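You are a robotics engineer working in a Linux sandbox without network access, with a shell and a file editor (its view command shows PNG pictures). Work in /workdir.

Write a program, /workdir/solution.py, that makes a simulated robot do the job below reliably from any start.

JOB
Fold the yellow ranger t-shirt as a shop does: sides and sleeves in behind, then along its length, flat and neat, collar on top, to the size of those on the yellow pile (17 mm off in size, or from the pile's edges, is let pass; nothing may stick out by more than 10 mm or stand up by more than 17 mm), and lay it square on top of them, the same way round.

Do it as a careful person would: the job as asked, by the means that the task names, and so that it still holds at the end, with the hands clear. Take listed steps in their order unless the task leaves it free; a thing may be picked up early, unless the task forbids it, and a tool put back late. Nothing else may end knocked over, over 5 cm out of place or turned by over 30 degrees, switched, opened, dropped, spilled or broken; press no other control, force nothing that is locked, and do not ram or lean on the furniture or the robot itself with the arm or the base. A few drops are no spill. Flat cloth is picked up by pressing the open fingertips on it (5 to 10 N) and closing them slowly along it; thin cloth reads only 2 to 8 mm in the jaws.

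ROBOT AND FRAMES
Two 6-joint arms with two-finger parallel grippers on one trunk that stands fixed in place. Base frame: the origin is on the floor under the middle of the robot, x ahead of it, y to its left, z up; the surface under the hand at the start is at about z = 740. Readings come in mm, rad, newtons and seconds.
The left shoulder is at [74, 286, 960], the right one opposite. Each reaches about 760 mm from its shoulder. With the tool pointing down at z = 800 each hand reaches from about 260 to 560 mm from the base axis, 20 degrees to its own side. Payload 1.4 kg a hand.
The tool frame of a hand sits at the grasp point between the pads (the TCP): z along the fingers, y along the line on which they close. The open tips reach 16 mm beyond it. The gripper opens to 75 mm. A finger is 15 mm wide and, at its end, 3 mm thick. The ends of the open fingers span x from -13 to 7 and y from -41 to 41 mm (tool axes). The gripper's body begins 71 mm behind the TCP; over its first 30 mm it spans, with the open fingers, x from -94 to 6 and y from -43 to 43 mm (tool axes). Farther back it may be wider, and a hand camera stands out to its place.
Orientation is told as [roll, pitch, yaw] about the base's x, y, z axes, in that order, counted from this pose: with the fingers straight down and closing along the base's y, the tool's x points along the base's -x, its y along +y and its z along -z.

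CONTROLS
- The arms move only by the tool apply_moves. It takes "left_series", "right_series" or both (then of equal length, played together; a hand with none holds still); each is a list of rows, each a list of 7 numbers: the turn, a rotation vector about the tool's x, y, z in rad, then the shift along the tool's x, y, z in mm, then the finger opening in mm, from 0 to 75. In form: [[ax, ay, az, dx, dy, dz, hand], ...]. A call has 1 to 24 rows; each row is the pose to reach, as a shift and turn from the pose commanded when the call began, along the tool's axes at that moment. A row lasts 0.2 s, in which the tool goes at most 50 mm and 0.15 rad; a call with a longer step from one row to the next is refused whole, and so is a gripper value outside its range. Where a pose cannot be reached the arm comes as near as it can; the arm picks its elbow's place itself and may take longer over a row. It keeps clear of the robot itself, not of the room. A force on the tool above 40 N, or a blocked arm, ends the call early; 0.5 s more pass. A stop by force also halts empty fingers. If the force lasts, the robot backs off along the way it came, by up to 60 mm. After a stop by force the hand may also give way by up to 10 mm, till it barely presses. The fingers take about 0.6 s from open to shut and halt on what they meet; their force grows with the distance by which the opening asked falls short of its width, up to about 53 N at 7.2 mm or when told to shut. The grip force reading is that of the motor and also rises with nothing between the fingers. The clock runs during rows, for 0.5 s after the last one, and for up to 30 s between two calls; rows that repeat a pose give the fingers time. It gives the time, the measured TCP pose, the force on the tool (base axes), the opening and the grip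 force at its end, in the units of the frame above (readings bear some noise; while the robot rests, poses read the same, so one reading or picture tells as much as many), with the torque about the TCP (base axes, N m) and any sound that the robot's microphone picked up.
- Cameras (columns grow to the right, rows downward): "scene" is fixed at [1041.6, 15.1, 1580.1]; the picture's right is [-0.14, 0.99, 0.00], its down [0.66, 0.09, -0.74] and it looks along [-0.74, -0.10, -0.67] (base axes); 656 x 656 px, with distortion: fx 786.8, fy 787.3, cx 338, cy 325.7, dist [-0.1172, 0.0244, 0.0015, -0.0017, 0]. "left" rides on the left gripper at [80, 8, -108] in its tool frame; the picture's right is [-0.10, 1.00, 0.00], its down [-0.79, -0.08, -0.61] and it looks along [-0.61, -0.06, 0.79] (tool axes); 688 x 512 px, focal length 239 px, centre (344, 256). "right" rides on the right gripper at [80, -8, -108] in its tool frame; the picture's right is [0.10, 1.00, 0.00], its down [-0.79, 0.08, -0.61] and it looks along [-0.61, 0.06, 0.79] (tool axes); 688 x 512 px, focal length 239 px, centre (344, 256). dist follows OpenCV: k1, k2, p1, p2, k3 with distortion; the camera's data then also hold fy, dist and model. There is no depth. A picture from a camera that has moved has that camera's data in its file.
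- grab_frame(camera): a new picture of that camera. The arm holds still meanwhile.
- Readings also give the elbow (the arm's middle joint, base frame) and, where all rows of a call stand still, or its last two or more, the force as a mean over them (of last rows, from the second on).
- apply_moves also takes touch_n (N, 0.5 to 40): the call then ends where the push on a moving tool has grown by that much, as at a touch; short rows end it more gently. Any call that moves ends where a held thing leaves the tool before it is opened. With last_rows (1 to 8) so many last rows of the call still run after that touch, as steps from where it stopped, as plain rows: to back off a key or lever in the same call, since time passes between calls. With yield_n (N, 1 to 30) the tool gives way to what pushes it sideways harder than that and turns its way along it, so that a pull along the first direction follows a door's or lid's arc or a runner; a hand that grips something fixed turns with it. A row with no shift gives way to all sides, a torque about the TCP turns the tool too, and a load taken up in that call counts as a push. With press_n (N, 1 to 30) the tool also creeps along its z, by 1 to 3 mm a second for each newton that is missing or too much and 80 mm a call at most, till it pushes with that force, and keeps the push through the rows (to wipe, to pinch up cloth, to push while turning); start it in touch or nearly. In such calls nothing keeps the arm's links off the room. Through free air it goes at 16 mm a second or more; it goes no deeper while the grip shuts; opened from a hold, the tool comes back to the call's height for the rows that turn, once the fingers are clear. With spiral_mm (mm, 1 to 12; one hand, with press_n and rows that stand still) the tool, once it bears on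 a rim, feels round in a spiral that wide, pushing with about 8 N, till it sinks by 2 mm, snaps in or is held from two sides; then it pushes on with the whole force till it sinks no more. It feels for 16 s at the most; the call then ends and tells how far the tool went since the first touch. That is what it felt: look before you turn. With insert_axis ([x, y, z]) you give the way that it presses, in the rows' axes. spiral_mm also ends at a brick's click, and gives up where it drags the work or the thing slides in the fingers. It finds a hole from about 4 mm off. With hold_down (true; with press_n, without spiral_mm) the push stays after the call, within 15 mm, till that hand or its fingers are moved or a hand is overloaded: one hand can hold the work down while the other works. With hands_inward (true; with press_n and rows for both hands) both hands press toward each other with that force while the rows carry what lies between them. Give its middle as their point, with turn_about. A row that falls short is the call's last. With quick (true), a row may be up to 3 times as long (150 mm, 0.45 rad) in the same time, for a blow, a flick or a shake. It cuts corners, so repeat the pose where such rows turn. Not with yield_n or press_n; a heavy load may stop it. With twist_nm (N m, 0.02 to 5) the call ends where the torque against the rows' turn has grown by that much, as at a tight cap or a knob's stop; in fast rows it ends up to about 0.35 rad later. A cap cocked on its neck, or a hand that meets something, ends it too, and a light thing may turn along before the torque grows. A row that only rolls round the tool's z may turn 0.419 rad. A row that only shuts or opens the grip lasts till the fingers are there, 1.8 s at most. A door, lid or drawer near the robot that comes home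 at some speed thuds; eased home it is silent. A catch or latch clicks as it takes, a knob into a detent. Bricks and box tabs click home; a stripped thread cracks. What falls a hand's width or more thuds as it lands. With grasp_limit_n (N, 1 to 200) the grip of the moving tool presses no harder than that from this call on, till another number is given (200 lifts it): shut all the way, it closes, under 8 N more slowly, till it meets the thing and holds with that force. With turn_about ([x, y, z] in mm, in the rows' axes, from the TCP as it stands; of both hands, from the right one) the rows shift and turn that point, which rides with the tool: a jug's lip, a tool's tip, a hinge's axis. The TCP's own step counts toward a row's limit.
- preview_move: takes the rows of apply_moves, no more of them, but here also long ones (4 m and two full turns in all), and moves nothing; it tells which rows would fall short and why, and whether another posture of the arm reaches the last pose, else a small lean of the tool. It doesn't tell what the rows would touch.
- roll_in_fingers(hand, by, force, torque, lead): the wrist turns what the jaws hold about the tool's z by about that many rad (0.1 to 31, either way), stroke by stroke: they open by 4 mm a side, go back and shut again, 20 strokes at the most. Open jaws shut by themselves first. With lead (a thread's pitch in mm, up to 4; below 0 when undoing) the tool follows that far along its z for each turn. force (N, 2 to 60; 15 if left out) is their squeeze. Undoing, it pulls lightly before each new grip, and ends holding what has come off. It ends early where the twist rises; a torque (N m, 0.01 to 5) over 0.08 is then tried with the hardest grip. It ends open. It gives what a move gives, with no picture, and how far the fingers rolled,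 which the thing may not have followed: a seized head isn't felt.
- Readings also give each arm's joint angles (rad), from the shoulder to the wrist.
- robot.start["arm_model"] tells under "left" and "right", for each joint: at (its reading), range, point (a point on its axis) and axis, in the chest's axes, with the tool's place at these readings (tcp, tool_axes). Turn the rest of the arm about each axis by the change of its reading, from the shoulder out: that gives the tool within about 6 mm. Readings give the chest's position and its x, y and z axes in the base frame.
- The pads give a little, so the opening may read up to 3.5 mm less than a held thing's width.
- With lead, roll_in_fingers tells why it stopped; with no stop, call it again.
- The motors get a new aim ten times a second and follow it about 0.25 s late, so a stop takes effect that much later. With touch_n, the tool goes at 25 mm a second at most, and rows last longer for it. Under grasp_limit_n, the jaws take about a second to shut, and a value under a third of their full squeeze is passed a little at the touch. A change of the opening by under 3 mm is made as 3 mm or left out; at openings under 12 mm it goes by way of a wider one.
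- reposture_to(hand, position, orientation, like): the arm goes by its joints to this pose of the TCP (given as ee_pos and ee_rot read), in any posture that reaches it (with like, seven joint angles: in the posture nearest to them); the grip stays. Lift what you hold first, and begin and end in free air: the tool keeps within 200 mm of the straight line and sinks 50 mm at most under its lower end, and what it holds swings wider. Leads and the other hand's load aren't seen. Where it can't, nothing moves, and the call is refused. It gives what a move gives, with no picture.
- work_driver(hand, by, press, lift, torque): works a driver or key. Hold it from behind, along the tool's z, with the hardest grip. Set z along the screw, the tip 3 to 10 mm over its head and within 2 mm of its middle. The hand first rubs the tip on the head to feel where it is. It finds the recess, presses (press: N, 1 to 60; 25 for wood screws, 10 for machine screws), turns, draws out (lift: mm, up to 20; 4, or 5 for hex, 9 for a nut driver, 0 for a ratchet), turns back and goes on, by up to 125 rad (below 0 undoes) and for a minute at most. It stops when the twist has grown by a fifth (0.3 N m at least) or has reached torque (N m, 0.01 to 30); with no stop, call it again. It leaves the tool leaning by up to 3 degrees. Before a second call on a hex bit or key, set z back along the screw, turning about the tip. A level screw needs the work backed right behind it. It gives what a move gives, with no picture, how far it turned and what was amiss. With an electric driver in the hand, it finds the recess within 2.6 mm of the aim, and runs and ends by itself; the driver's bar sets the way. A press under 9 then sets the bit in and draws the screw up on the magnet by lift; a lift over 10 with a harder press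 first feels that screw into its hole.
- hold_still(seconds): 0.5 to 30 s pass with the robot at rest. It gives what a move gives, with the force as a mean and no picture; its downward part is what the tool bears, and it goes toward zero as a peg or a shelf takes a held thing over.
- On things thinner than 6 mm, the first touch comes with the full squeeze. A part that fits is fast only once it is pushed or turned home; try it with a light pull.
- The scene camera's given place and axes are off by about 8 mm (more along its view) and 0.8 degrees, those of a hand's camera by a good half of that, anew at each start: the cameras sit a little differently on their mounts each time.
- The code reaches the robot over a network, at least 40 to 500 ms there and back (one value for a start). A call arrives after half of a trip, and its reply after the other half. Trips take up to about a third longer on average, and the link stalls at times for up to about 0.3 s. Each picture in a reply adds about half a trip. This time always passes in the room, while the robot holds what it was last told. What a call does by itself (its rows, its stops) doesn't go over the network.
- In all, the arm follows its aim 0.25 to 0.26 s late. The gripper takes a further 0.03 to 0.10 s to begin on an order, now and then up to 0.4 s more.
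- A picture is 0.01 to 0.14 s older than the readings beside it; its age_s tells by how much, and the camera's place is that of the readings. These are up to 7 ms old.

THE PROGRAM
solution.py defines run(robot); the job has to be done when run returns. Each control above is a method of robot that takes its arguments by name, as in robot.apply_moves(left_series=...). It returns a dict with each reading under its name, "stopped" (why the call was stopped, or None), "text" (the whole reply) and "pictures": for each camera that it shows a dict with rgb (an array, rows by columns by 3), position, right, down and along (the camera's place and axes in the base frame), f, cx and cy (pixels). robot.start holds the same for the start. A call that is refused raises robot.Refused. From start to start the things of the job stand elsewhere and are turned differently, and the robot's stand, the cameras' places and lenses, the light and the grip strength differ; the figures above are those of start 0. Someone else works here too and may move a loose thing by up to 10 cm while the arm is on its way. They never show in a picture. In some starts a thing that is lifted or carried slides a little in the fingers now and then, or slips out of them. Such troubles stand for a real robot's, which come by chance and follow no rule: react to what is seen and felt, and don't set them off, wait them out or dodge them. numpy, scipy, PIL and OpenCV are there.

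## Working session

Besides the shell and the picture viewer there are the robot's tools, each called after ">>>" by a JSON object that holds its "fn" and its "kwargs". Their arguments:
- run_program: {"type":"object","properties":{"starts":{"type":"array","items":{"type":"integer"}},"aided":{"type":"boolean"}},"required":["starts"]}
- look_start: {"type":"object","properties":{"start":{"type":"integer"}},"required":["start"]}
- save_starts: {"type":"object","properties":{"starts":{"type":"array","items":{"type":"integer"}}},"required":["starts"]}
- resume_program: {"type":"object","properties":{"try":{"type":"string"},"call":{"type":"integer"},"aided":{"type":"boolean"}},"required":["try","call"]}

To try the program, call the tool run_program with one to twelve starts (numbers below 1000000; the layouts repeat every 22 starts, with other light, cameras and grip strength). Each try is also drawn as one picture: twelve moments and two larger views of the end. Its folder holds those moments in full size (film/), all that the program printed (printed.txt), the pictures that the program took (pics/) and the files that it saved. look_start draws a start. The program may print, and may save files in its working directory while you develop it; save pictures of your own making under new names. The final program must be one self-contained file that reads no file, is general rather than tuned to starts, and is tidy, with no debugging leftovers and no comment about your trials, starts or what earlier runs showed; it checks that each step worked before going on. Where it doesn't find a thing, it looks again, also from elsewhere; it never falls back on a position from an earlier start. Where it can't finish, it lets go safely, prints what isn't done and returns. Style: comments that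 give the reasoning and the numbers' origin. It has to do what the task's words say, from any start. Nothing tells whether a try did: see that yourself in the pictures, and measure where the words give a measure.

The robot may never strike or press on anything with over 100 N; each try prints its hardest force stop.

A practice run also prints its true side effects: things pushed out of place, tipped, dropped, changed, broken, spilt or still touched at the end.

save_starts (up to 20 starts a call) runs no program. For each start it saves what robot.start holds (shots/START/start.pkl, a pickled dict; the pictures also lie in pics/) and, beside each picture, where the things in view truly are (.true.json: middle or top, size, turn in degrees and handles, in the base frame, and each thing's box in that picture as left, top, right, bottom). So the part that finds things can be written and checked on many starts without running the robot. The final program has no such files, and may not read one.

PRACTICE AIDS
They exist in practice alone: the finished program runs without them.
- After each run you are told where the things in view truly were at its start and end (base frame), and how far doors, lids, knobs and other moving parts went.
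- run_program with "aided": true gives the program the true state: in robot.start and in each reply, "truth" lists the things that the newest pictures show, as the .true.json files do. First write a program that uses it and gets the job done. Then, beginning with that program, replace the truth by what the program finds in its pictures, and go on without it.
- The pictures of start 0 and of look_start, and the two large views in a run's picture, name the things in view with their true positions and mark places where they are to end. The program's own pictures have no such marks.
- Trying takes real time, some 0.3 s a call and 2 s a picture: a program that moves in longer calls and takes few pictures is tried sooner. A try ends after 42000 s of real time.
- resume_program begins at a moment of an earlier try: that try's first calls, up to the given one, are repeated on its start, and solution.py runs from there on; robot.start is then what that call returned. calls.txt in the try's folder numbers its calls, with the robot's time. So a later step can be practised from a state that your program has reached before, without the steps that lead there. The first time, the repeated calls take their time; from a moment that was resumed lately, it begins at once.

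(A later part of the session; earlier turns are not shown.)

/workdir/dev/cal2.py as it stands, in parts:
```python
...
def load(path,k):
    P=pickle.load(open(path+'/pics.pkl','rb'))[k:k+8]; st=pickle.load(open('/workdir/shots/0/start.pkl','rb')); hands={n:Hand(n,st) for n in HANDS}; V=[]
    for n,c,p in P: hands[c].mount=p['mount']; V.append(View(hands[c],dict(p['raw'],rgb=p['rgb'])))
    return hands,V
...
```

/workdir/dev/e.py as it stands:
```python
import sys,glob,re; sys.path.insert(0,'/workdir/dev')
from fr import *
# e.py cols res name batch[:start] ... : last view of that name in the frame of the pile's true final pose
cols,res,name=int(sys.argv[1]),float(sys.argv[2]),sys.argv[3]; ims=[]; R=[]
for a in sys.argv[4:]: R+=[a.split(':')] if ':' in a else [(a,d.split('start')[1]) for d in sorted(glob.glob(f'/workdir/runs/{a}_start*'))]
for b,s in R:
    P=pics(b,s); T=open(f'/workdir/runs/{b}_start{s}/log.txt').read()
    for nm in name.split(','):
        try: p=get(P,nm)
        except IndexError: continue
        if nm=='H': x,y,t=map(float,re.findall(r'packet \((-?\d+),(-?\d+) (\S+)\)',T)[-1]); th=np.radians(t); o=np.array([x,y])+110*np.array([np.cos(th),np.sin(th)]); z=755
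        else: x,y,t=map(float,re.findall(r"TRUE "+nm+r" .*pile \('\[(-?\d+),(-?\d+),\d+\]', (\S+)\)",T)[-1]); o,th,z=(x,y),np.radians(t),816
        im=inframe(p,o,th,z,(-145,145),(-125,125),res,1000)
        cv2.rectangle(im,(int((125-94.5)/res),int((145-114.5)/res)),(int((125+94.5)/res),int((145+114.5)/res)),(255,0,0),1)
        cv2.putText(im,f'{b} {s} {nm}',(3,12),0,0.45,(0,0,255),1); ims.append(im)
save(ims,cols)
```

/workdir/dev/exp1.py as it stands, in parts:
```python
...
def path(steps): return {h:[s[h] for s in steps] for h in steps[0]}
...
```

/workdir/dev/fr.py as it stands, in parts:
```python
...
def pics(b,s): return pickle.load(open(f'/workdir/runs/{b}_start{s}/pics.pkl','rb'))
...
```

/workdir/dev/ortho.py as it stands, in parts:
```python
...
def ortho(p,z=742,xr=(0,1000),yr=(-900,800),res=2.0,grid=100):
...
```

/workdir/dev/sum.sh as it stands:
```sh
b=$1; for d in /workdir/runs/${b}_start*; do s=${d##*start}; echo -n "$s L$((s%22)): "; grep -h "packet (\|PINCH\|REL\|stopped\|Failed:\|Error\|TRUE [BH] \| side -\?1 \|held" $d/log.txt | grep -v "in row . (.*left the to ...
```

```bash
cd /workdir && bash dev/sum.sh 057 2>&1 | cut -c1-220; python3 dev/e.py 6 0.9 pat 057
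```

```text
6603 L3: s-1;l3.5;r3.8;held 3.5 3.8;l2.8;r3.1;B763;l2.4;r3.1;pk -96];pk -99];H774;r6.6;l6.6;held 6.3 6.3; REL nose [-1 10] neck [214 4] turn -2.4 size 206 191 top 836.0;
6628 L6: s-1;l3.7;r4.1;held 3.5 3.9;l3.0;r3.0;B766;l3.5;r3.7;l3.2;pk -91];pk -100];H770;r6.7;l4.6;l5.3;held 5.3 6.4; REL nose [2 13] neck [213 -9] turn -3.9 size 204 193 top 837.0;
6654 L10: s-1;l3.9;r3.4;held 3.6 3.4;l2.3;r2.6;B783;l3.4;r3.9;r4.4;pk -90];pk -95];H778;r7.0;l7.0;held 6.8 6.8; REL nose [-3 -2] neck [215 -3] turn -1.4 size 206 188 top 838.0;
6683 L17: s-1;l3.4;r3.8;held 3.2 3.7;l2.6;r2.8;B768;l3.4;r3.4;l3.6;r3.8;pk -92];pk -97];H775;r7.4;l7.3;held 7.2 7.4; REL nose [-3 7] neck [215 14] turn -1.4 size 206 191 top 840.0;
6696 L8: s1;r3.6;l4.6;s1;<run_path>.Failed: the spread shirt was not found;
6722 L12: s-1;l3.4;r2.9;held 3.4 2.9;l2.1;r3.1;l3.4;r0.0;r0.0;r0.0;r0.0; self.pinch_up(hand, hand.station(held[hand] + 20 * out, TABLE, yaws[hand], level=True), 40, -out, least=1.5);<run_path>.Failed: the fingers got no 
6746 L14: s1;r3.8;l4.0;held 3.6 4.0;r2.7;l3.1;B765;l3.8;r4.4;<run_path>.Failed: the folded shirt has not come out in shape;
6775 L21: s-1;l4.1;r3.6;held 3.6 3.6;l2.4;r3.1;B766;l2.9;r3.1;pk -92];pk -95];H778;r7.0;l6.5;pk -54];r4.3;r6.2;l7.0;held 6.7 6.0; REL nose [18 41] neck [205 -32] turn -31.3 size 169 163 top 856.0;<run_path>.Failed: the s
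6778 L2: s1;r4.0;l5.0;held 4.0 4.7;r2.2;l2.5;B775;l3.6;r4.0;pk -94];pk -98];H769;r6.5;l6.5;held 6.5 6.5; REL nose [1 -1] neck [212 -12] turn 0.4 size 207 188 top 836.0;
6814 L16: s1;r2.0;r3.4;l4.2;held 3.4 4.1;r2.4;l2.7;B779;l4.2;r4.6;pk -97];pk -99];H781;r8.1;l6.7;held 6.7 7.8; REL nose [4 -3] neck [189 5] turn -0.8 size 197 179 top 844.0;
6820 L0: s1;r3.6;l4.0;held 3.6 3.6;r3.2;l2.8;B766;l3.8;r3.6;pk -89];pk -97];H772;r6.8;l5.2;held 5.2 6.6; REL nose [-3 0] neck [214 -7] turn -1.2 size 211 180 top 836.0;
6862 L20: s1;r4.0;l4.0;held 3.9 3.8;r3.4;l3.3;B766;l3.4;r2.9;pk -90];pk -95];H780;r4.6;r4.5;r2.4;r4.5; held = {hand: self.grip_side(hand) + [0, 6 * hand.side] for hand in (rig.right, rig.left)};<run_path>.Failed: the fin
```

View /workdir/dev/m.png

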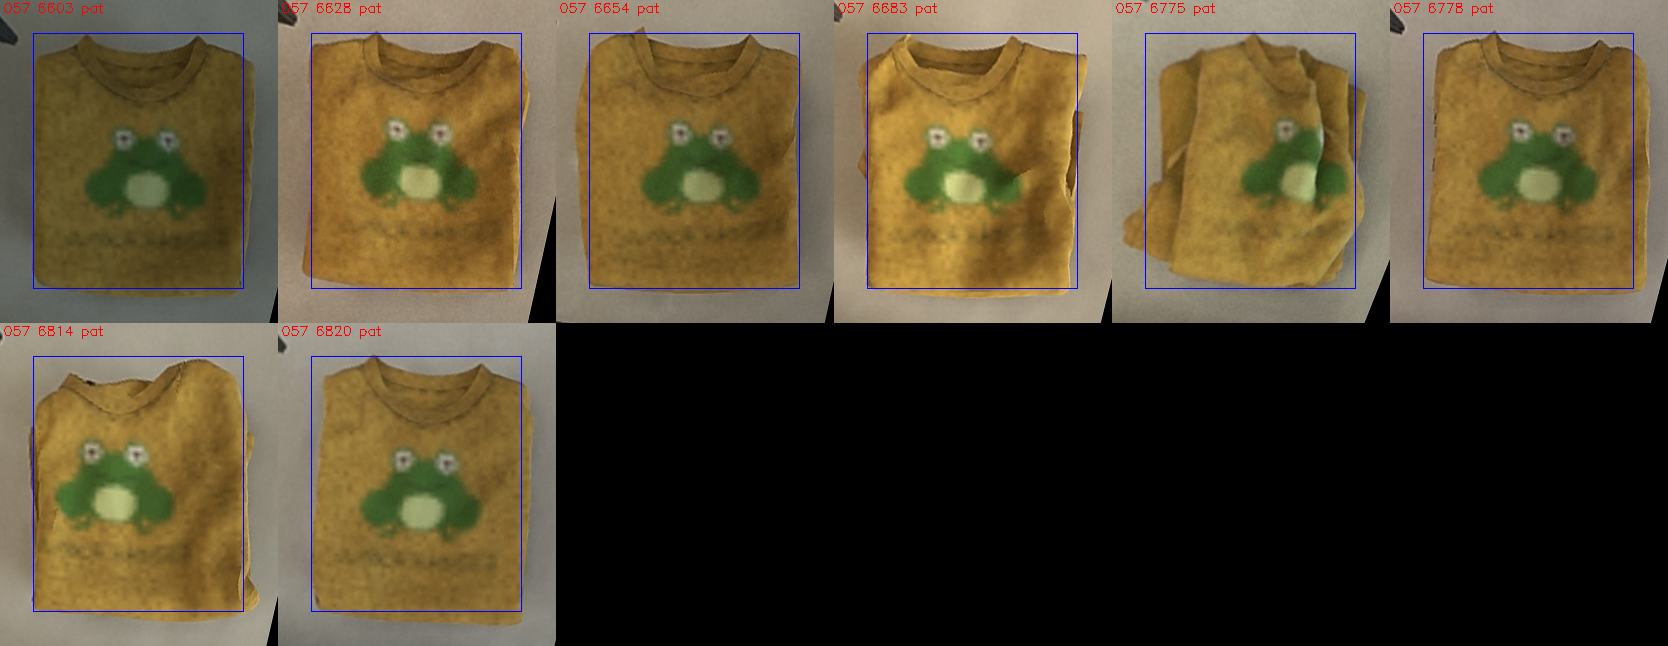

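```bash
cd /workdir && sed -n '/STATE smooth_out/,$p' runs/057_start6862/log.txt | cut -c1-210 | head -120
```

```text
147.0 w2162 STATE smooth_out
148.7 w2164 park/jump | r 303,-429,1005 e 3,1,-5 F 7,-2,3 g 29.8  
150.2 w2166 measure/jump | l 349,78,1049 e 3,-2,2 F 4,-2,4 g 30.0  
151.8 w2167 measure_packet/measure | l 347,80,1048 e 1,-1,1 F 2,-1,0 g 75.0  
153.9 w2170 park/jump | l 305,431,1009 e 5,1,-1 F 2,0,1 g 75.0  
155.7 w2171 measure/jump | r 369,-26,1053 e 6,3,2 F -8,-5,-8 g 29.8  
157.1 w2172 measure_packet/measure | r 369,-25,1052 e 6,4,1 F -1,-1,-2 g 74.7  
157.1 w2174 each [(352,33 -0.7) 219 x 187, (355,41 -1.8) 222 x 189]
157.1 w2174 packet (354,36 -1.2) 220 x 184 [(92, -93), (91, -96), (91, -90)]
157.1 w2174 TRUE H0 top 782.0 c [457,37,752] own [[527,54,748],[522,7,749],[501,67,748],[499,-18,755]] neck [572,27,742] hd -2.2 sides [209,163,226,177] cor [[568,-49],[581,114],[355,130],[359,-47]] pile ('[494
159.1 w2176 bring/jump | r 495,-27,812 e 2,0,-1 F 2,1,2 g 74.7  
160.5 w2177 bring/jump | l 494,92,815 e -2,-1,2 F -7,0,1 g 75.0  
162.0 w2178 insist/smooth_out | l 493,71,800 e -2,3,2 F -5,2,0 g 19.9 | r 492,-5,799 e -1,-3,1 F -4,-3,2 g 20.2  
164.2 w2247 insist/smooth_out | l 504,96,750 e 8,-22,13 F 0,-4,3 g 19.9 | r 499,-30,750 e 7,22,13 F 7,5,2 g 20.2  
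165.7 w2308 insist/smooth_out | l 490,117,792 e -6,-1,-11 F -2,1,-2 g 19.9 | r 487,-53,789 e -6,-1,-14 F 0,0,-2 g 20.2  
167.1 w2310 insist/smooth_out | l 448,69,792 e -2,0,-6 F 8,-1,-2 g 19.9 | r 447,-3,788 e -2,-2,-10 F 5,0,-4 g 20.2  
169.3 w2371 insist/smooth_out | l 459,98,750 e 8,-21,13 F 4,-3,2 g 19.9 | r 454,-25,750 e 6,26,13 F 3,7,2 g 20.2  
170.8 w2433 insist/smooth_out | l 446,118,794 e -5,-1,-9 F -4,1,-1 g 19.9 | r 443,-53,791 e -5,-2,-12 F -1,0,-5 g 20.2  
170.8 w2433 STATE bring_pile_near
172.4 w2435 park/jump | r 302,-429,1005 e 2,1,-5 F 3,-1,1 g 20.2  
173.9 w2436 measure/jump | l 346,79,1045 e 0,-1,-2 F 1,0,0 g 19.9  
175.5 w2438 measure_packet/measure | l 346,79,1045 e 0,-2,-2 F 0,1,-2 g 75.0  
177.6 w2441 park/jump | l 305,430,1010 e 5,0,0 F 2,0,-1 g 75.0  
179.3 w2443 measure/jump | r 370,-25,1053 e 7,3,2 F -5,-5,-6 g 20.2  
181.0 w2444 measure_packet/measure | r 369,-25,1050 e 6,3,-1 F 0,0,-1 g 74.5  
181.0 w2445 each [(353,34 0.9) 221 x 190, (355,40 -0.7) 224 x 194]
181.0 w2445 packet (354,36 0.0) 222 x 189 [(94, -94), (95, -95), (95, -95)]
181.0 w2445 PILE home (498,-554 -15.0) (7, -7, 3) (-4, 1, 2)
181.0 w2445 TRUE H top 780.0 c [457,38,751] own [[528,58,748],[523,7,750],[502,67,747],[499,-19,753]] neck [576,39,742] hd -0.6 sides [213,171,224,176] cor [[359,-47],[572,-48],[577,123],[353,129]] pile ('[494,
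183.3 w2447 find_pile/jump | r 452,-495,1026 e 1,0,-3 F 0,0,0 g 74.5  
183.3 w2449 pile search (496,-556 -6.0) 0.7593885064125061 [ 466.51646904 -547.72332016]
183.3 w2449 pile (379,-534 -12.8) 217 x 181 [88.  6.]
183.3 w2452 DOCK (486,-558 -12.8) (465,-279 11.2)
183.3 w2452 PUSH (486,-558 -12.8) (465,-279 11.2) a 10 way [90.  0.] to 1.0 lean [ 8. -8.]
188.5 w2456 push_pile/jump | r 462,-688,849 e -5,-2,-2 F -1,0,2 g 74.5  
190.3 w2458 bring_pile_near/push_pile | r 465,-684,760 e -3,-1,1 F -3,3,1 g 74.5  
191.7 w2460 bring_pile_near/push_pile | r 471,-670,747 e -2,-10,-1 F -2,0,0 g 74.5  
196.4 w2477 bring_pile_near/push_pile | r 492,-377,738 e 0,-9,-8 F 2,-2,0 g 74.5  
198.2 w2480 bring_pile_near/push_pile | r 497,-401,841 e -3,1,-14 F -2,1,-2 g 74.5  
199.5 w2482 find_pile/jump | r 436,-275,1036 e 4,0,-1 F 5,-1,4 g 74.5  
199.5 w2484 pile search (472,-276 -174.0) 0.7154281139373779 [ 441.82142857 -281.32692308]
199.5 w2484 pile (361,-306 13.6) 212 x 179 [84.  5.]
199.5 w2484 PILE pushed (478,-270 13.0) (6, 0, 0) (-8, -2, 0)
199.5 w2484 STATE lay_on_pile
201.7 w2486 grip_side/jump | r 501,-59,805 e 0,0,-8 F -8,-4,-1 g 74.5  
203.4 w2489 grip_side/pinch | r 507,-47,766 e 6,-3,7 F 3,1,3 g 54.6  
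204.4 w2502 grip_side/pinch | r 500,-45,751 e 4,-2,4 F 3,-1,2 g 54.6  
205.9 w2547 grip_side/pinch | r 501,-45,745 e 4,-2,-1 F 2,0,3 g 54.6  
208.7 w2645 grip_side/pinch | r 508,-12,742 e 11,3,-4 F -2,-2,8 g 4.6  
209.9 w2698 grip_side/pinch | r 502,-12,747 e 4,-1,-35 F 3,1,-1 g 4.6  
209.9 w2698 PINCH right op 55 gap 4.6
211.9 w2775 lay_on_pile/grip_side | r 499,-21,769 e -2,-1,-14 F 5,2,-3 g 4.6  
212.9 w2814 grip_side/jump | r 499,-23,768 e -3,-2,-15 F 3,2,-3 g 4.6  
214.1 w2859 lay_on_pile/grip_side | r 507,-20,758 e 6,0,3 F 0,1,4 g 4.5  
214.1 w2859 SIDE r 4.5
215.5 w2900 grip_side/let_go_sides | r 502,-12,760 e 4,-2,-5 F 3,0,-1 g 37.6  
217.3 w2938 grip_side/let_go_sides | r 500,-74,817 e 2,2,-8 F 4,1,-4 g 37.6  
219.0 w2940 grip_side/jump | r 500,-59,811 e -1,-1,-2 F -9,-6,-1 g 37.6  
220.7 w2943 grip_side/pinch | r 502,-44,763 e 0,-2,4 F -8,-5,2 g 58.6  
221.7 w2954 grip_side/pinch | r 504,-41,754 e 3,-1,6 F 0,1,2 g 58.6  
223.1 w2997 grip_side/pinch | r 505,-41,747 e 3,0,-1 F 2,0,2 g 58.6  
226.6 w3124 grip_side/pinch | r 511,-8,743 e 10,3,-5 F -2,-3,8 g 4.5  
227.8 w3164 grip_side/pinch | r 506,-11,749 e 1,-1,-35 F 0,0,0 g 4.5  
227.8 w3164 PINCH right op 59 gap 4.5
229.7 w3224 lay_on_pile/grip_side | r 501,-18,769 e -1,-1,-14 F 4,3,-1 g 4.3  
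230.7 w3257 grip_side/jump | r 499,-19,769 e -2,-3,-14 F 4,3,-2 g 4.3  
231.9 w3301 lay_on_pile/grip_side | r 507,-17,758 e 5,0,3 F 1,1,2 g 4.3  
231.9 w3301 SIDE r 4.3
233.3 w3343 grip_side/let_go_sides | r 501,-7,760 e 3,-1,-5 F 2,0,-3 g 37.8  
235.1 w3378 grip_side/let_go_sides | r 499,-69,817 e 1,2,-8 F 2,1,-2 g 37.6  
236.8 w3380 grip_side/jump | r 500,-60,811 e -1,-1,-2 F -9,-4,-2 g 37.6  
238.5 w3382 grip_side/pinch | r 506,-43,769 e 5,0,10 F -3,-2,3 g 56.7  
239.5 w3390 grip_side/pinch | r 501,-44,752 e 3,0,7 F 6,2,0 g 56.7  
240.9 w3425 grip_side/pinch | r 501,-44,744 e 3,-1,-1 F 1,0,2 g 56.7  
243.9 w3512 grip_side/pinch | r 506,-14,740 e 8,1,-5 F -5,-2,7 g 2.4  
245.2 w3540 grip_side/pinch | r 498,-14,745 e -1,-5,-36 F -1,-2,-1 g 2.4  
245.2 w3540 PINCH right op 57 gap 2.4
247.4 w3596 lay_on_pile/grip_side | r 500,-18,778 e -1,1,-5 F 5,3,-2 g 2.2  
248.4 w3623 grip_side/jump | r 503,-19,777 e 2,0,-6 F 4,1,0 g 2.2  
249.6 w3658 lay_on_pile/grip_side | r 507,-16,760 e 5,3,5 F 4,0,0 g 2.2  
249.6 w3658 SIDE r 2.2
251.0 w3694 grip_side/let_go_sides | r 501,-9,760 e 3,-1,-5 F 2,-1,-3 g 38.1  
252.8 w3727 grip_side/let_go_sides | r 499,-72,816 e 1,1,-9 F 1,1,-3 g 38.1  
254.5 w3728 grip_side/jump | r 501,-60,812 e 0,-1,-1 F -11,-6,0 g 38.1  
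256.7 w3739 grip_side/pinch | r 504,-40,765 e 3,1,6 F 0,0,2 g 63.1  
257.7 w3751 grip_side/pinch | r 503,-40,754 e 4,1,7 F 3,1,2 g 63.1  
259.1 w3787 grip_side/pinch | r 501,-40,745 e 3,0,-2 F -1,-1,2 g 63.1  
262.4 w3885 grip_side/pinch | r 509,-5,741 e 10,4,-6 F 1,-1,8 g 4.8  
263.5 w3922 grip_side/pinch | r 504,-6,747 e 2,1,-36 F 0,-2,-1 g 4.5  
263.5 w3922 PINCH right op 63 gap 4.5
265.4 w3979 lay_on_pile/grip_side | r 501,-12,770 e 0,1,-13 F 5,4,-3 g 4.3  
266.4 w4010 grip_side/jump | r 501,-13,771 e -1,-1,-12 F 6,3,-3 g 4.3  
267.6 w4040 lay_on_pile/grip_side | r 507,-11,760 e 6,2,5 F 0,2,2 g 4.3  
267.6 w4040 SIDE r 4.3
269.0 w4070 grip_side/let_go_sides | r 502,-3,761 e 3,-1,-4 F 3,0,-2 g 37.9  
270.8 w4093 grip_side/let_go_sides | r 499,-66,817 e 1,1,-8 F 2,1,-3 g 37.9  
270.8 w4093 Traceback (most recent call last):
  File "solution.py", line 1486, in carry_out
    insist(step)
    ~~~~~~^^^^^^
  File "solution.py", line 1475, in insist
    return step()
  File "solution.py", line 1398, in lay_on_pile
    held = {hand: self.grip_side(hand) + [0, 6 * hand.side] for hand in (rig.right, rig.left)}
                  ~~~~~~~~~~~~~~^^^^^^
  File "solution.py", line 1389, in grip_side
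    raise Failed('the fingers got no hold of the folded shirt')
<run_path>.Failed: the fingers got no hold of the folded shirt

272.2 w4094 insist/clear_hands | r 497,-67,893 e -1,0,-13 F 0,1,-4 g 37.9  
273.8 w4095 park/jump | r 299,-428,1003 e -1,2,-7 F -1,1,-4 g 37.9  
273.8 w4095 STATE put_pile_back
273.8 w4095 PUSH (464,-281 13.6) (486,-558 -12.8) a -4 way [90.  0.] to 1.0 lean [0. 0.]
275.4 w4097 push_pile/jump | r 436,-162,852 e 4,3,5 F -4,-1,2 g 37.9  
277.2 w4098 put_pile_back/push_pile | r 434,-162,762 e 2,3,5 F -2,-1,2 g 75.0  
278.6 w4100 put_pile_back/push_pile | r 439,-186,748 e 1,2,1 F 1,2,2 g 75.0  
283.2 w4116 put_pile_back/push_pile | r 506,-461,748 e 4,6,1 F -9,4,1 g 75.0  
285.0 w4119 put_pile_back/push_pile | r 508,-433,843 e -2,0,-14 F -4,0,-2 g 75.0  
286.4 w4120 find_pile/jump | r 451,-494,1023 e 2,0,-6 F -1,0,-2 g 75.0  
286.4 w4121 pile search (496,-556 -6.0) 0.7455030679702759 [ 466.48691099 -547.48167539]
```

```bash
cd /workdir && cat dev/e.py dev/ortho.py | head -70; python3 - <<'E'
import pickle
for s in (6862,6814):
    P=pickle.load(open('/workdir/runs/057_start%d/pics.pkl'%s,'rb')); print(s,[(i,n,c[0]) for i,(n,c,p) in enumerate(P)])
E
```

```text
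import sys,glob,re; sys.path.insert(0,'/workdir/dev')
from fr import *
# e.py cols res name batch[:start] ... : last view of that name in the frame of the pile's true final pose
cols,res,name=int(sys.argv[1]),float(sys.argv[2]),sys.argv[3]; ims=[]; R=[]
for a in sys.argv[4:]: R+=[a.split(':')] if ':' in a else [(a,d.split('start')[1]) for d in sorted(glob.glob(f'/workdir/runs/{a}_start*'))]
for b,s in R:
    P=pics(b,s); T=open(f'/workdir/runs/{b}_start{s}/log.txt').read()
    for nm in name.split(','):
        try: p=get(P,nm)
        except IndexError: continue
        if nm=='H': x,y,t=map(float,re.findall(r'packet \((-?\d+),(-?\d+) (\S+)\)',T)[-1]); th=np.radians(t); o=np.array([x,y])+110*np.array([np.cos(th),np.sin(th)]); z=755
        else: x,y,t=map(float,re.findall(r"TRUE "+nm+r" .*pile \('\[(-?\d+),(-?\d+),\d+\]', (\S+)\)",T)[-1]); o,th,z=(x,y),np.radians(t),816
        im=inframe(p,o,th,z,(-145,145),(-125,125),res,1000)
        cv2.rectangle(im,(int((125-94.5)/res),int((145-114.5)/res)),(int((125+94.5)/res),int((145+114.5)/res)),(255,0,0),1)
        cv2.putText(im,f'{b} {s} {nm}',(3,12),0,0.45,(0,0,255),1); ims.append(im)
save(ims,cols)
import sys; sys.path.insert(0,'/workdir/dev')
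from vis import *
def ortho(p,z=742,xr=(0,1000),yr=(-900,800),res=2.0,grid=100):
    x,y=np.meshgrid(np.arange(xr[1],xr[0],-res),np.arange(yr[1],yr[0],-res),indexing='ij')
    c,R=cam(p); Q=(np.stack([x,y,np.full_like(x,z)],-1)-c)@R
    w=np.maximum(Q[...,2],1); a,b=Q[...,0]/w,Q[...,1]/w
    if p.get('dist') is not None:
        k=p['dist']; r2=np.minimum(a*a+b*b,1); s=1+k[0]*r2+k[1]*r2*r2; a,b=a*s,b*s
    im=cv2.remap(np.ascontiguousarray(p['rgb'][...,::-1]),(a*p['f']+p['cx']).astype(np.float32),(b*p['f']+p['cy']).astype(np.float32),cv2.INTER_LINEAR)
    if grid:
        for gx in range(-1000,1500,grid):
            for gy in range(-1000,1500,grid):
                u,v=int((yr[1]-gy)/res),int((xr[1]-gx)/res); cv2.drawMarker(im,(u,v),(255,0,0) if gy else (0,0,255),cv2.MARKER_CROSS,9 if gx%500==0 else 5,1)
    return im
if __name__=='__main__':
    ims=[]
    for s in (10,14,20,9,15,6,3,7):
        st=pickle.load(open(f'shots/{s}/start.pkl','rb')); row=[]
        for h in ('left','right'):
            row.append(ortho(st['pictures'][h],res=4,xr=(-100,1100),yr=(-900,900)))
        im=np.hstack([row[0][:,:225],row[1][:,225:]]); cv2.putText(im,str(s),(5,20),0,.7,(0,0,255),2); ims.append(im)
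    cv2.imwrite('dev/m.png',np.vstack([np.hstack(ims[:4]),np.hstack(ims[4:])]))
    log=pickle.load(open('runs/005_start8/log.pkl','rb'))
    a=ortho(log[-2]['pictures']['right'],800,(180,520),(-640,-300),.5); b=ortho(log[-10]['pictures']['right'],800,(180,520),(-640,-300),.5)
    cv2.imwrite('dev/m2.png',np.hstack([a,b]))
6862 [(0, 'find_shirt', 'l'), (1, 'find_shirt', 'r'), (2, 'find_shirt', 'r'), (3, 'find_shirt', 'r'), (4, 'find_shirt', 'r'), (5, 'find_shirt', 'l'), (6, 'find_shirt', 'l'), (7, 'find_shirt', 'l'), (8, 'find_pile', 'r'), (9, 'approach_shirt', 'r'), (10, 'hangS', 's'), (11, 'S', 'r'), (12, 'fold_second_side', 'r'), (13, 'fold_second_side', 'l'), (14, 'B', 'r'), (15, 'R', 'r'), (16, 'shoulder', 'l'), (17, 'shoulder', 'r'), (18, 'find_hem', 'l'), (19, 'halfH', 'r'), (20, 'measure', 'l'), (21, 'H0', 'r'), (22, 'measure', 'l'), (23, 'H', 'r'), (24, 'find_pile', 'r'), (25, 'find_pile', 'r'), (26, 'grip_side', 'r'), (27, 'grip_side', 'r'), (28, 'grip_side', 'r'), (29, 'grip_side', 'r'), (30, 'find_pile', 'r')]
6814 [(0, 'find_shirt', 'l'), (1, 'find_shirt', 'r'), (2, 'find_shirt', 'r'), (3, 'find_shirt', 'r'), (4, 'find_shirt', 'r'), (5, 'find_shirt', 'l'), (6, 'find_shirt', 'l'), (7, 'find_shirt', 'l'), (8, 'find_pile', 'r'), (9, 'approach_shirt', 'r'), (10, 'hangS', 's'), (11, 'S', 'r'), (12, 'fold_second_side', 'r'), (13, 'fold_second_side', 'l'), (14, 'B', 'r'), (15, 'R', 'r'), (16, 'shoulder', 'l'), (17, 'shoulder', 'r'), (18, 'find_hem', 'l'), (19, 'halfH', 'r'), (20, 'measure', 'l'), (21, 'H0', 'r'), (22, 'measure', 'l'), (23, 'H', 'r'), (24, 'find_pile', 'r'), (25, 'find_pile', 'r'), (26, 'grip_side', 'r'), (27, 'grip_side', 'l'), (28, 'hang', 's'), (29, 'one', 'r'), (30, 'one2', 'r'), (31, 'pat', 'r'), (32, 'pat2', 'r'), (33, 'find_pile', 'r'), (34,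 'find_pile', 'r')]
```

```bash
cd /workdir && cat > dev/pp.py <<'E'
import sys,pickle; sys.path.insert(0,'/workdir/dev')
from ortho import *
# pp.py cols res B:start:idx,idx[:x0,x1,y0,y1] ... ; idx with r suffix = raw picture
cols,res=int(sys.argv[1]),float(sys.argv[2]); ims=[]
for a in sys.argv[3:]:
    a=a.split(':'); P=pickle.load(open(f'/workdir/runs/{a[0]}_start{a[1]}/pics.pkl','rb')); box=list(map(int,a[3].split(','))) if len(a)>3 else [150,750,-300,400]
    W,H=int((box[3]-box[2])/res),int((box[1]-box[0])/res)
    for i in a[2].split(','):
        n,c,p=P[int(i.rstrip('r'))]
        im=cv2.resize(p['rgb'][...,::-1],(W,H)) if 'r' in i or c=='scene' else cv2.resize(ortho(p,746,box[:2],box[2:],res),(W,H))
        im=np.ascontiguousarray(im); cv2.putText(im,f'{a[1]} {i} {n} {c[0]}',(3,14),0,0.5,(0,0,255),1); ims.append(im)
W=max(i.shape[1] for i in ims); H=max(i.shape[0] for i in ims); ims=[cv2.copyMakeBorder(i,0,H-i.shape[0],0,W-i.shape[1],0) for i in ims]
while len(ims)%cols: ims.append(ims[0]*0)
cv2.imwrite('/workdir/dev/m.png',np.vstack([np.hstack(ims[i:i+cols]) for i in range(0,len(ims),cols)]))
E
python3 dev/pp.py 4 1.4 057:6862:11,14,15,23,26r,27r,28r,29r 057:6814:10,11,14,15,16r,17r,21,23
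```

```text
(no output)
```

View /workdir/dev/m.png

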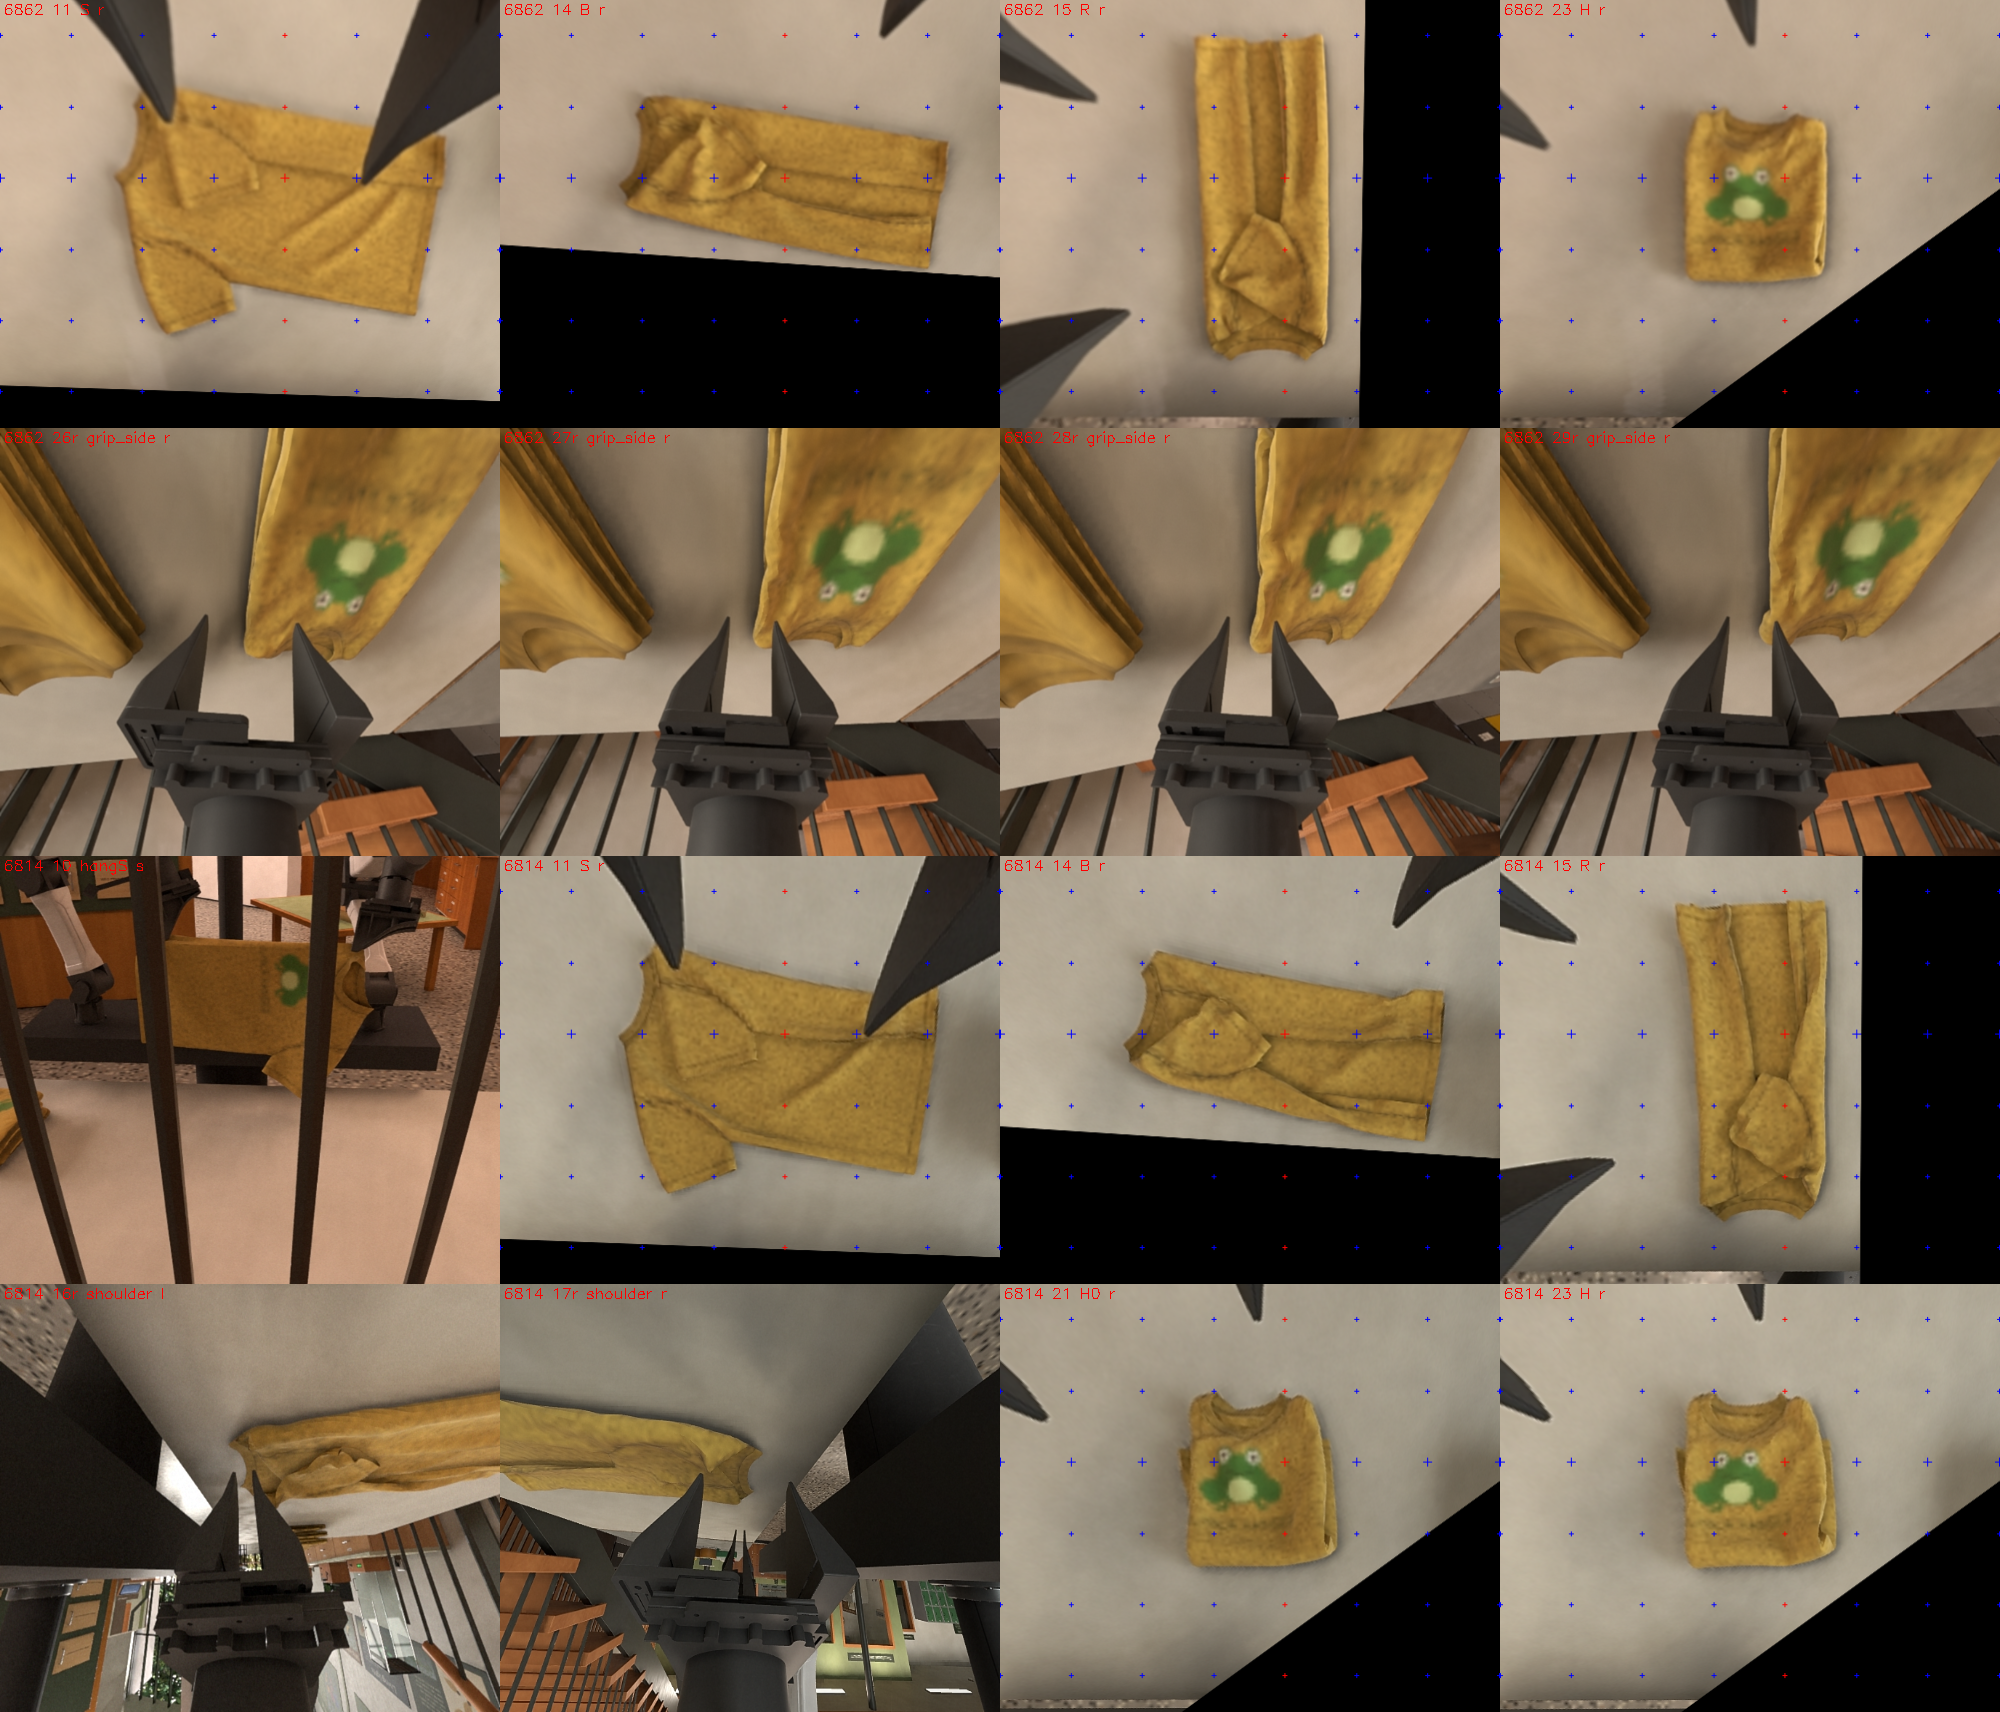

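```bash
cd /workdir && sed -n '/STATE see_it_flat/,/STATE smooth_out/p' runs/057_start6814/log.txt | cut -c1-230 | grep -v "pinch |"; grep -h "after S\| strip (" runs/057*/log.txt runs/056*/log.txt | cut -c12-150
```

```text
 82.7 w1382 STATE see_it_flat
 84.4 w1383 park/jump | l 305,433,1008 e 5,3,-2 F 6,0,3 g 28.1  
 86.0 w1384 measure_turned/jump | r 351,-47,1041 e 8,-1,-3 F 5,2,5 g 28.3  
 87.5 w1385 see_it_flat/measure_turned | r 349,-47,1039 e 6,-1,-5 F 4,3,3 g 74.8  
 87.5 w1387 TRUE S top 764.0 c [465,23,745] own [[495,-204,757],[314,-183,742],[284,170,741],[442,149,748]] neck [541,204,742] hd -1.0 sides [260,412,314,351] cor [[562,-206],[597,205],[284,170],[303,-181]] pile ('[401,-419,792]',
 87.5 w1387 after S (465,-214 78.9) seen 0.5034324942791762 first [73. 75.] tip [334. 254.] OUT 9
 87.5 w1387 STATE fold_second_side
 89.2 w1388 bring/jump | r 318,-150,799 e 0,0,-4 F 4,2,0 g 74.8  
 90.7 w1389 bring/jump | l 299,148,808 e 4,-1,5 F 2,-1,2 g 28.1  
 90.7 w1390 edge right -0.45045404335090844
 96.9 w1452 PINCH right op 40 gap 2.4
 96.9 w1455 edge left 8.747560899584307
103.0 w1562 PINCH left op 40 gap 2.7
106.1 w1623 fold_second_side/carry | r 381,-164,753 e -4,-2,6 F -3,0,2 g 2.4 | l 525,103,758 e -3,-1,6 F -3,2,0 g 2.7  
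107.1 w1647 fold_second_side/release | l 539,100,758 e -3,-2,6 F -14,7,2 g 28.1 | r 399,-165,752 e 1,0,5 F -6,-2,1 g 27.4  
108.5 w1671 fold_second_side/release | l 547,101,818 e -5,2,-15 F 0,0,-4 g 28.1 | r 406,-172,821 e -4,-5,-6 F 1,-1,-3 g 27.4  
108.5 w1671 STATE swing_round
110.0 w1673 park/jump | l 304,433,1008 e 4,3,-2 F 6,1,3 g 28.1  
111.4 w1674 measure/jump | r 442,-86,1029 e 2,0,-8 F -4,-2,-6 g 27.4  
112.8 w1675 measure_strip/measure | r 441,-87,1030 e 1,0,-8 F -6,-1,-5 g 75.0  
112.8 w1677 strip (441,-211 78.6) 424 x 186 [(95, -115), (92, -92), (82, -92)]
112.8 w1677 TRUE B top 779.0 c [482,15,747] own [[488,-210,758],[377,-193,757],[541,102,758],[432,144,746]] neck [528,205,742] hd -8.9 sides [211,420,130,422] cor [[558,-211],[583,209],[453,216],[347,-193]] pile ('[401,-419,792]',
114.2 w1678 bring/jump | r 446,-174,804 e -1,3,-1 F 4,2,-1 g 75.0  
115.6 w1679 bring/jump | l 510,155,810 e -5,-1,1 F -8,2,0 g 28.1  
117.2 w1681 swing_round/touch_down | l 516,155,769 e 1,-1,10 F 0,-1,2 g 13.2 | r 450,-173,761 e 2,4,6 F 0,1,3 g 13.2  
118.6 w1703 swing_round/touch_down | l 518,154,746 e 3,-2,19 F -4,1,5 g 13.3 | r 451,-173,735 e 4,5,12 F -2,0,6 g 13.2  
119.4 w1722 swing_round/touch_down | l 518,155,746 e 3,-1,11 F 0,0,3 g 13.3 | r 451,-173,735 e 4,5,10 F -1,0,5 g 13.2  
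123.4 w1834 insist/swing_round | l 307,28,747 e 10,0,12 F -1,3,10 g 13.2 | r 652,64,746 e 9,0,21 F -6,-6,4 g 13.2  
124.6 w1862 insist/swing_round | l 296,30,798 e -1,2,-7 F 0,0,-3 g 13.2 | r 644,59,777 e 1,-5,-18 F 1,0,-3 g 13.2  
124.6 w1862 STATE fold_in_half
126.1 w1863 park/jump | l 301,428,1002 e 1,-2,-8 F 0,-1,-4 g 13.2  
127.3 w1865 measure/jump | r 353,14,1043 e -3,1,6 F -1,1,2 g 13.2  
129.5 w1866 measure_strip/measure | r 353,15,1044 e -2,1,7 F -2,-1,-2 g 74.6  
129.5 w1867 strip (683,41 181.6) 431 x 180 [(98, -108), (91, -90), (87, -89)]
129.5 w1867 TRUE R top 779.0 c [448,38,747] own [[666,88,757],[676,-15,755],[347,76,756],[334,-41,746]] neck [249,36,742] hd 3.8 sides [430,205,434,124] cor [[252,-34],[682,-47],[661,157],[232,89]] pile ('[401,-419,792]', -6.0)
131.6 w1869 bring/jump | r 262,-61,799 e 1,0,-4 F 4,3,-2 g 74.6  
133.1 w1870 bring/jump | l 257,123,802 e 2,1,-1 F 3,0,0 g 13.2  
133.1 w1872 edge left 416.93359375 72.6345441703561
133.1 w1873 edge right 413.5244140625 70.70167523380245
139.6 w2012 PINCH left op 40 gap 4.2
139.6 w2012 PINCH right op 40 gap 4.6
139.6 w2012 VAR F 
139.6 w2012 VAR F 
143.8 w2118 fold_in_half/carry | l 429,120,845 e 4,-7,4 F -7,1,0 g 4.2 | r 435,-46,848 e 1,10,7 F -7,-1,0 g 4.5  
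143.8 w2132 TRUE halfH top 868.0 c [411,34,771] own [[513,79,757],[524,-27,757],[454,53,765],[441,-28,815]] neck [412,51,854] hd 5.2 sides [202,206,192,187] cor [[329,-66],[531,-56],[508,149],[318,121]] pile ('[401,-419,792]', -6.
143.8 w2132 drawn [-16.798526628823538, -19.804536918142134] 148.30153177348285 [np.float64(106.41291014569538), np.float64(104.47266493167014)]
146.7 w2222 insist/fold_in_half | l 538,121,769 e 5,-9,8 F -2,-2,0 g 4.2 | r 540,-43,770 e 6,10,9 F -14,-3,0 g 4.5  
147.7 w2264 fold_in_half/release | l 547,130,756 e -1,0,-5 F 15,-2,0 g 30.4 | r 553,-49,769 e 3,3,8 F -9,-2,0 g 29.8  
149.1 w2309 fold_in_half/release | l 562,130,832 e 3,0,-9 F 15,-2,0 g 30.4 | r 567,-50,837 e 7,1,-4 F 11,3,0 g 29.8  
149.1 w2309 STATE smooth_out
 after S (454,306 -78.0) seen 0.5446224256292906 first [91. 83.] tip [333. 256.] OUT 8
 strip (448,305 -79.0) 429 x 183 [(96, -90), (90, -95), (93, -90)]
 strip (682,51 -184.7) 432 x 183 [(94, -85), (91, -93), (92, -90)]
 after S (461,221 -79.4) seen 0.5417620137299771 first [93. 87.] tip [334. 255.] OUT 9
 strip (453,217 -79.5) 429 x 184 [(94, -90), (92, -94), (86, -90)]
 strip (679,7 -186.0) 433 x 182 [(92, -89), (91, -92), (90, -89)]
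 after S (446,220 -73.9) seen 0.5028604118993135 first [98. 77.] tip [334. 255.] OUT 10
 strip (441,216 -76.0) 431 x 179 [(98, -85), (90, -94), (88, -79)]
 strip (674,15 -186.0) 431 x 181 [(90, -87), (91, -92), (86, -88)]
 after S (455,223 -78.1) seen 0.5108695652173914 first [94. 86.] tip [321. 247.] OUT 24
 strip (448,222 -78.6) 428 x 184 [(94, -92), (92, -94), (88, -89)]
 strip (677,29 -183.1) 433 x 180 [(92, -90), (90, -90), (89, -89)]
 after S (450,230 -78.1) seen 0.5028604118993135 first [92. 82.] tip [333. 255.] OUT 9
 after S (458,-117 79.0) seen 0.5451945080091534 first [89. 85.] tip [335. 254.] OUT 9
 strip (449,-119 79.5) 428 x 189 [(96, -95), (93, -94), (87, -90)]
 strip (683,73 183.6) 434 x 185 [(95, -98), (93, -94), (86, -90)]
 strip (520,74 198.3) 322 x 194 [(98, -96), (97, -97), (97, -97)]
 strip (519,73 198.6) 335 x 192 [(95, -96), (96, -96), (96, -96)]
 after S (449,265 -76.3) seen 0.43478260869565216 first [98. 80.] tip [330. 253.] OUT 17
 strip (446,259 -78.4) 425 x 184 [(101, -88), (93, -98), (88, -89)]
 strip (676,23 -184.6) 429 x 184 [(92, -93), (91, -92), (90, -88)]
 after S (448,-206 77.5) seen 0.5434782608695652 first [93. 87.] tip [332. 253.] OUT 11
 strip (443,-207 77.9) 427 x 192 [(96, -100), (95, -95), (83, -89)]
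 strip (688,56 184.3) 435 x 184 [(96, -100), (94, -93), (86, -88)]
 after S (465,-214 78.9) seen 0.5034324942791762 first [73. 75.] tip [334. 254.] OUT 9
 strip (441,-211 78.6) 424 x 186 [(95, -115), (92, -92), (82, -92)]
 strip (683,41 181.6) 431 x 180 [(98, -108), (91, -90), (87, -89)]
 after S (455,-206 77.5) seen 0.5280320366132724 first [94. 85.] tip [335. 254.] OUT 9
 strip (452,-208 78.9) 430 x 183 [(90, -92), (94, -92), (87, -91)]
 strip (691,54 183.8) 433 x 181 [(88, -96), (93, -91), (88, -90)]
 after S (470,-213 79.0) seen 0.5303203661327232 first [83. 84.] tip [335. 254.] OUT 9
 strip (460,-213 80.0) 429 x 179 [(89, -91), (90, -89), (80, -86)]
 strip (694,34 181.5) 437 x 177 [(89, -92), (89, -89), (83, -86)]
 after S (454,-209 78.7) seen 0.5434782608695652 first [92. 89.] tip [331. 253.] OUT 11
 strip (448,-211 78.6) 428 x 186 [(90, -96), (94, -93), (84, -89)]
 strip (691,67 185.9) 436 x 180 [(89, -98), (92, -91), (83, -87)]
 after S (448,223 -77.2) seen 0.549771167048055 first [103.  88.] tip [338. 259.] OUT 5
 strip (456,224 -80.2) 428 x 176 [(88, -86), (87, -90), (91, -88)]
 strip (676,49 -179.9) 435 x 178 [(88, -87), (89, -89), (91, -89)]
 after S (466,-212 78.1) seen 0.5205949656750573 first [82. 83.] tip [331. 253.] OUT 13
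 strip (451,-212 77.4) 429 x 177 [(89, -91), (89, -89), (81, -85)]
 strip (692,49 184.7) 437 x 177 [(89, -94), (90, -88), (82, -85)]
 after S (458,-207 78.9) seen 0.5308924485125858 first [93. 89.] tip [330. 251.] OUT 15
 strip (453,-210 79.6) 427 x 186 [(93, -96), (93, -93), (84, -90)]
 strip (689,64 185.0) 437 x 181 [(90, -99), (92, -91), (84, -90)]
 after S (458,-209 78.8) seen 0.5417620137299771 first [87. 89.] tip [337. 256.] OUT 7
 strip (446,-212 76.6) 429 x 187 [(94, -100), (93, -93), (88, -92)]
 strip (680,35 181.1) 432 x 183 [(94, -98), (92, -92), (89, -90)]
 after S (466,-214 78.1) seen 0.5143020594965675 first [81. 76.] tip [328. 252.] OUT 14
 strip (450,-211 77.7) 427 x 186 [(95, -98), (92, -92), (82, -87)]
 strip (693,30 180.2) 439 x 182 [(97, -97), (92, -92), (85, -84)]
 after S (461,-202 79.5) seen 0.42105263157894735 first [85. 88.] tip [336. 252.] OUT 18
 strip (448,-201 77.5) 427 x 181 [(90, -94), (92, -89), (88, -93)]
 strip (697,62 185.7) 439 x 177 [(83, -89), (89, -87), (88, -93)]
 after S (456,-173 76.5) seen 0.4708237986270023 first [92. 80.] tip [329. 229.] OUT 33
 after S (454,-171 79.0) seen 0.5463386727688787 first [93. 91.] tip [338. 253.] OUT 9
 strip (451,-175 80.2) 428 x 186 [(92, -93), (94, -93), (88, -94)]
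 strip (681,58 184.3) 433 x 182 [(91, -93), (92, -91), (89, -91)]
 after S (478,-209 79.8) seen 0.47368421052631576 first [75. 82.] tip [336. 255.] OUT 20
 strip (451,-207 77.8) 423 x 183 [(92, -95), (91, -92), (86, -88)]
 strip (690,61 185.7) 433 x 181 [(95, -94), (91, -91), (87, -87)]
 after S (459,-209 78.7) seen 0.5434782608695652 first [90. 88.] tip [334. 256.] OUT 8
 strip (447,-210 77.9) 430 x 186 [(96, -99), (93, -92), (83, -89)]
 strip (688,43 182.0) 435 x 180 [(94, -100), (91, -91), (84, -88)]
 after S (460,-210 78.6) seen 0.5223112128146453 first [92. 87.] tip [326. 252.] OUT 15
 strip (452,-210 78.9) 427 x 190 [(96, -99), (93, -94), (86, -89)]
 strip (689,52 183.3) 437 x 184 [(95, -99), (94, -93), (88, -89)]
 after S (456,231 -76.9) seen 0.5211670480549199 first [89. 78.] tip [327. 253.] OUT 14
 strip (447,227 -77.8) 430 x 181 [(98, -87), (90, -95), (89, -88)]
 strip (675,12 -185.5) 433 x 182 [(91, -90), (92, -92), (89, -88)]
```

```bash
cd /workdir && python3 dev/pp.py 5 1.5 $(for s in 6603 6628 6654 6683 6746 6775 6778 6814 6820 6862; do python3 - <<E
import pickle
P=pickle.load(open('/workdir/runs/057_start$s/pics.pkl','rb')); print('057:$s:%s:280,700,-260,340'%','.join(str(i) for i,(n,c,p) in enumerate(P) if n=='B'))
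E
done)  $(for d in runs/056_start*; do s=${d##*start}; python3 - <<E
import pickle
P=pickle.load(open('/workdir/runs/056_start$s/pics.pkl','rb')); print('056:$s:%s:280,700,-260,340'%','.join(str(i) for i,(n,c,p) in enumerate(P) if n=='B'))
E
done)
```

```text
(no output)
```

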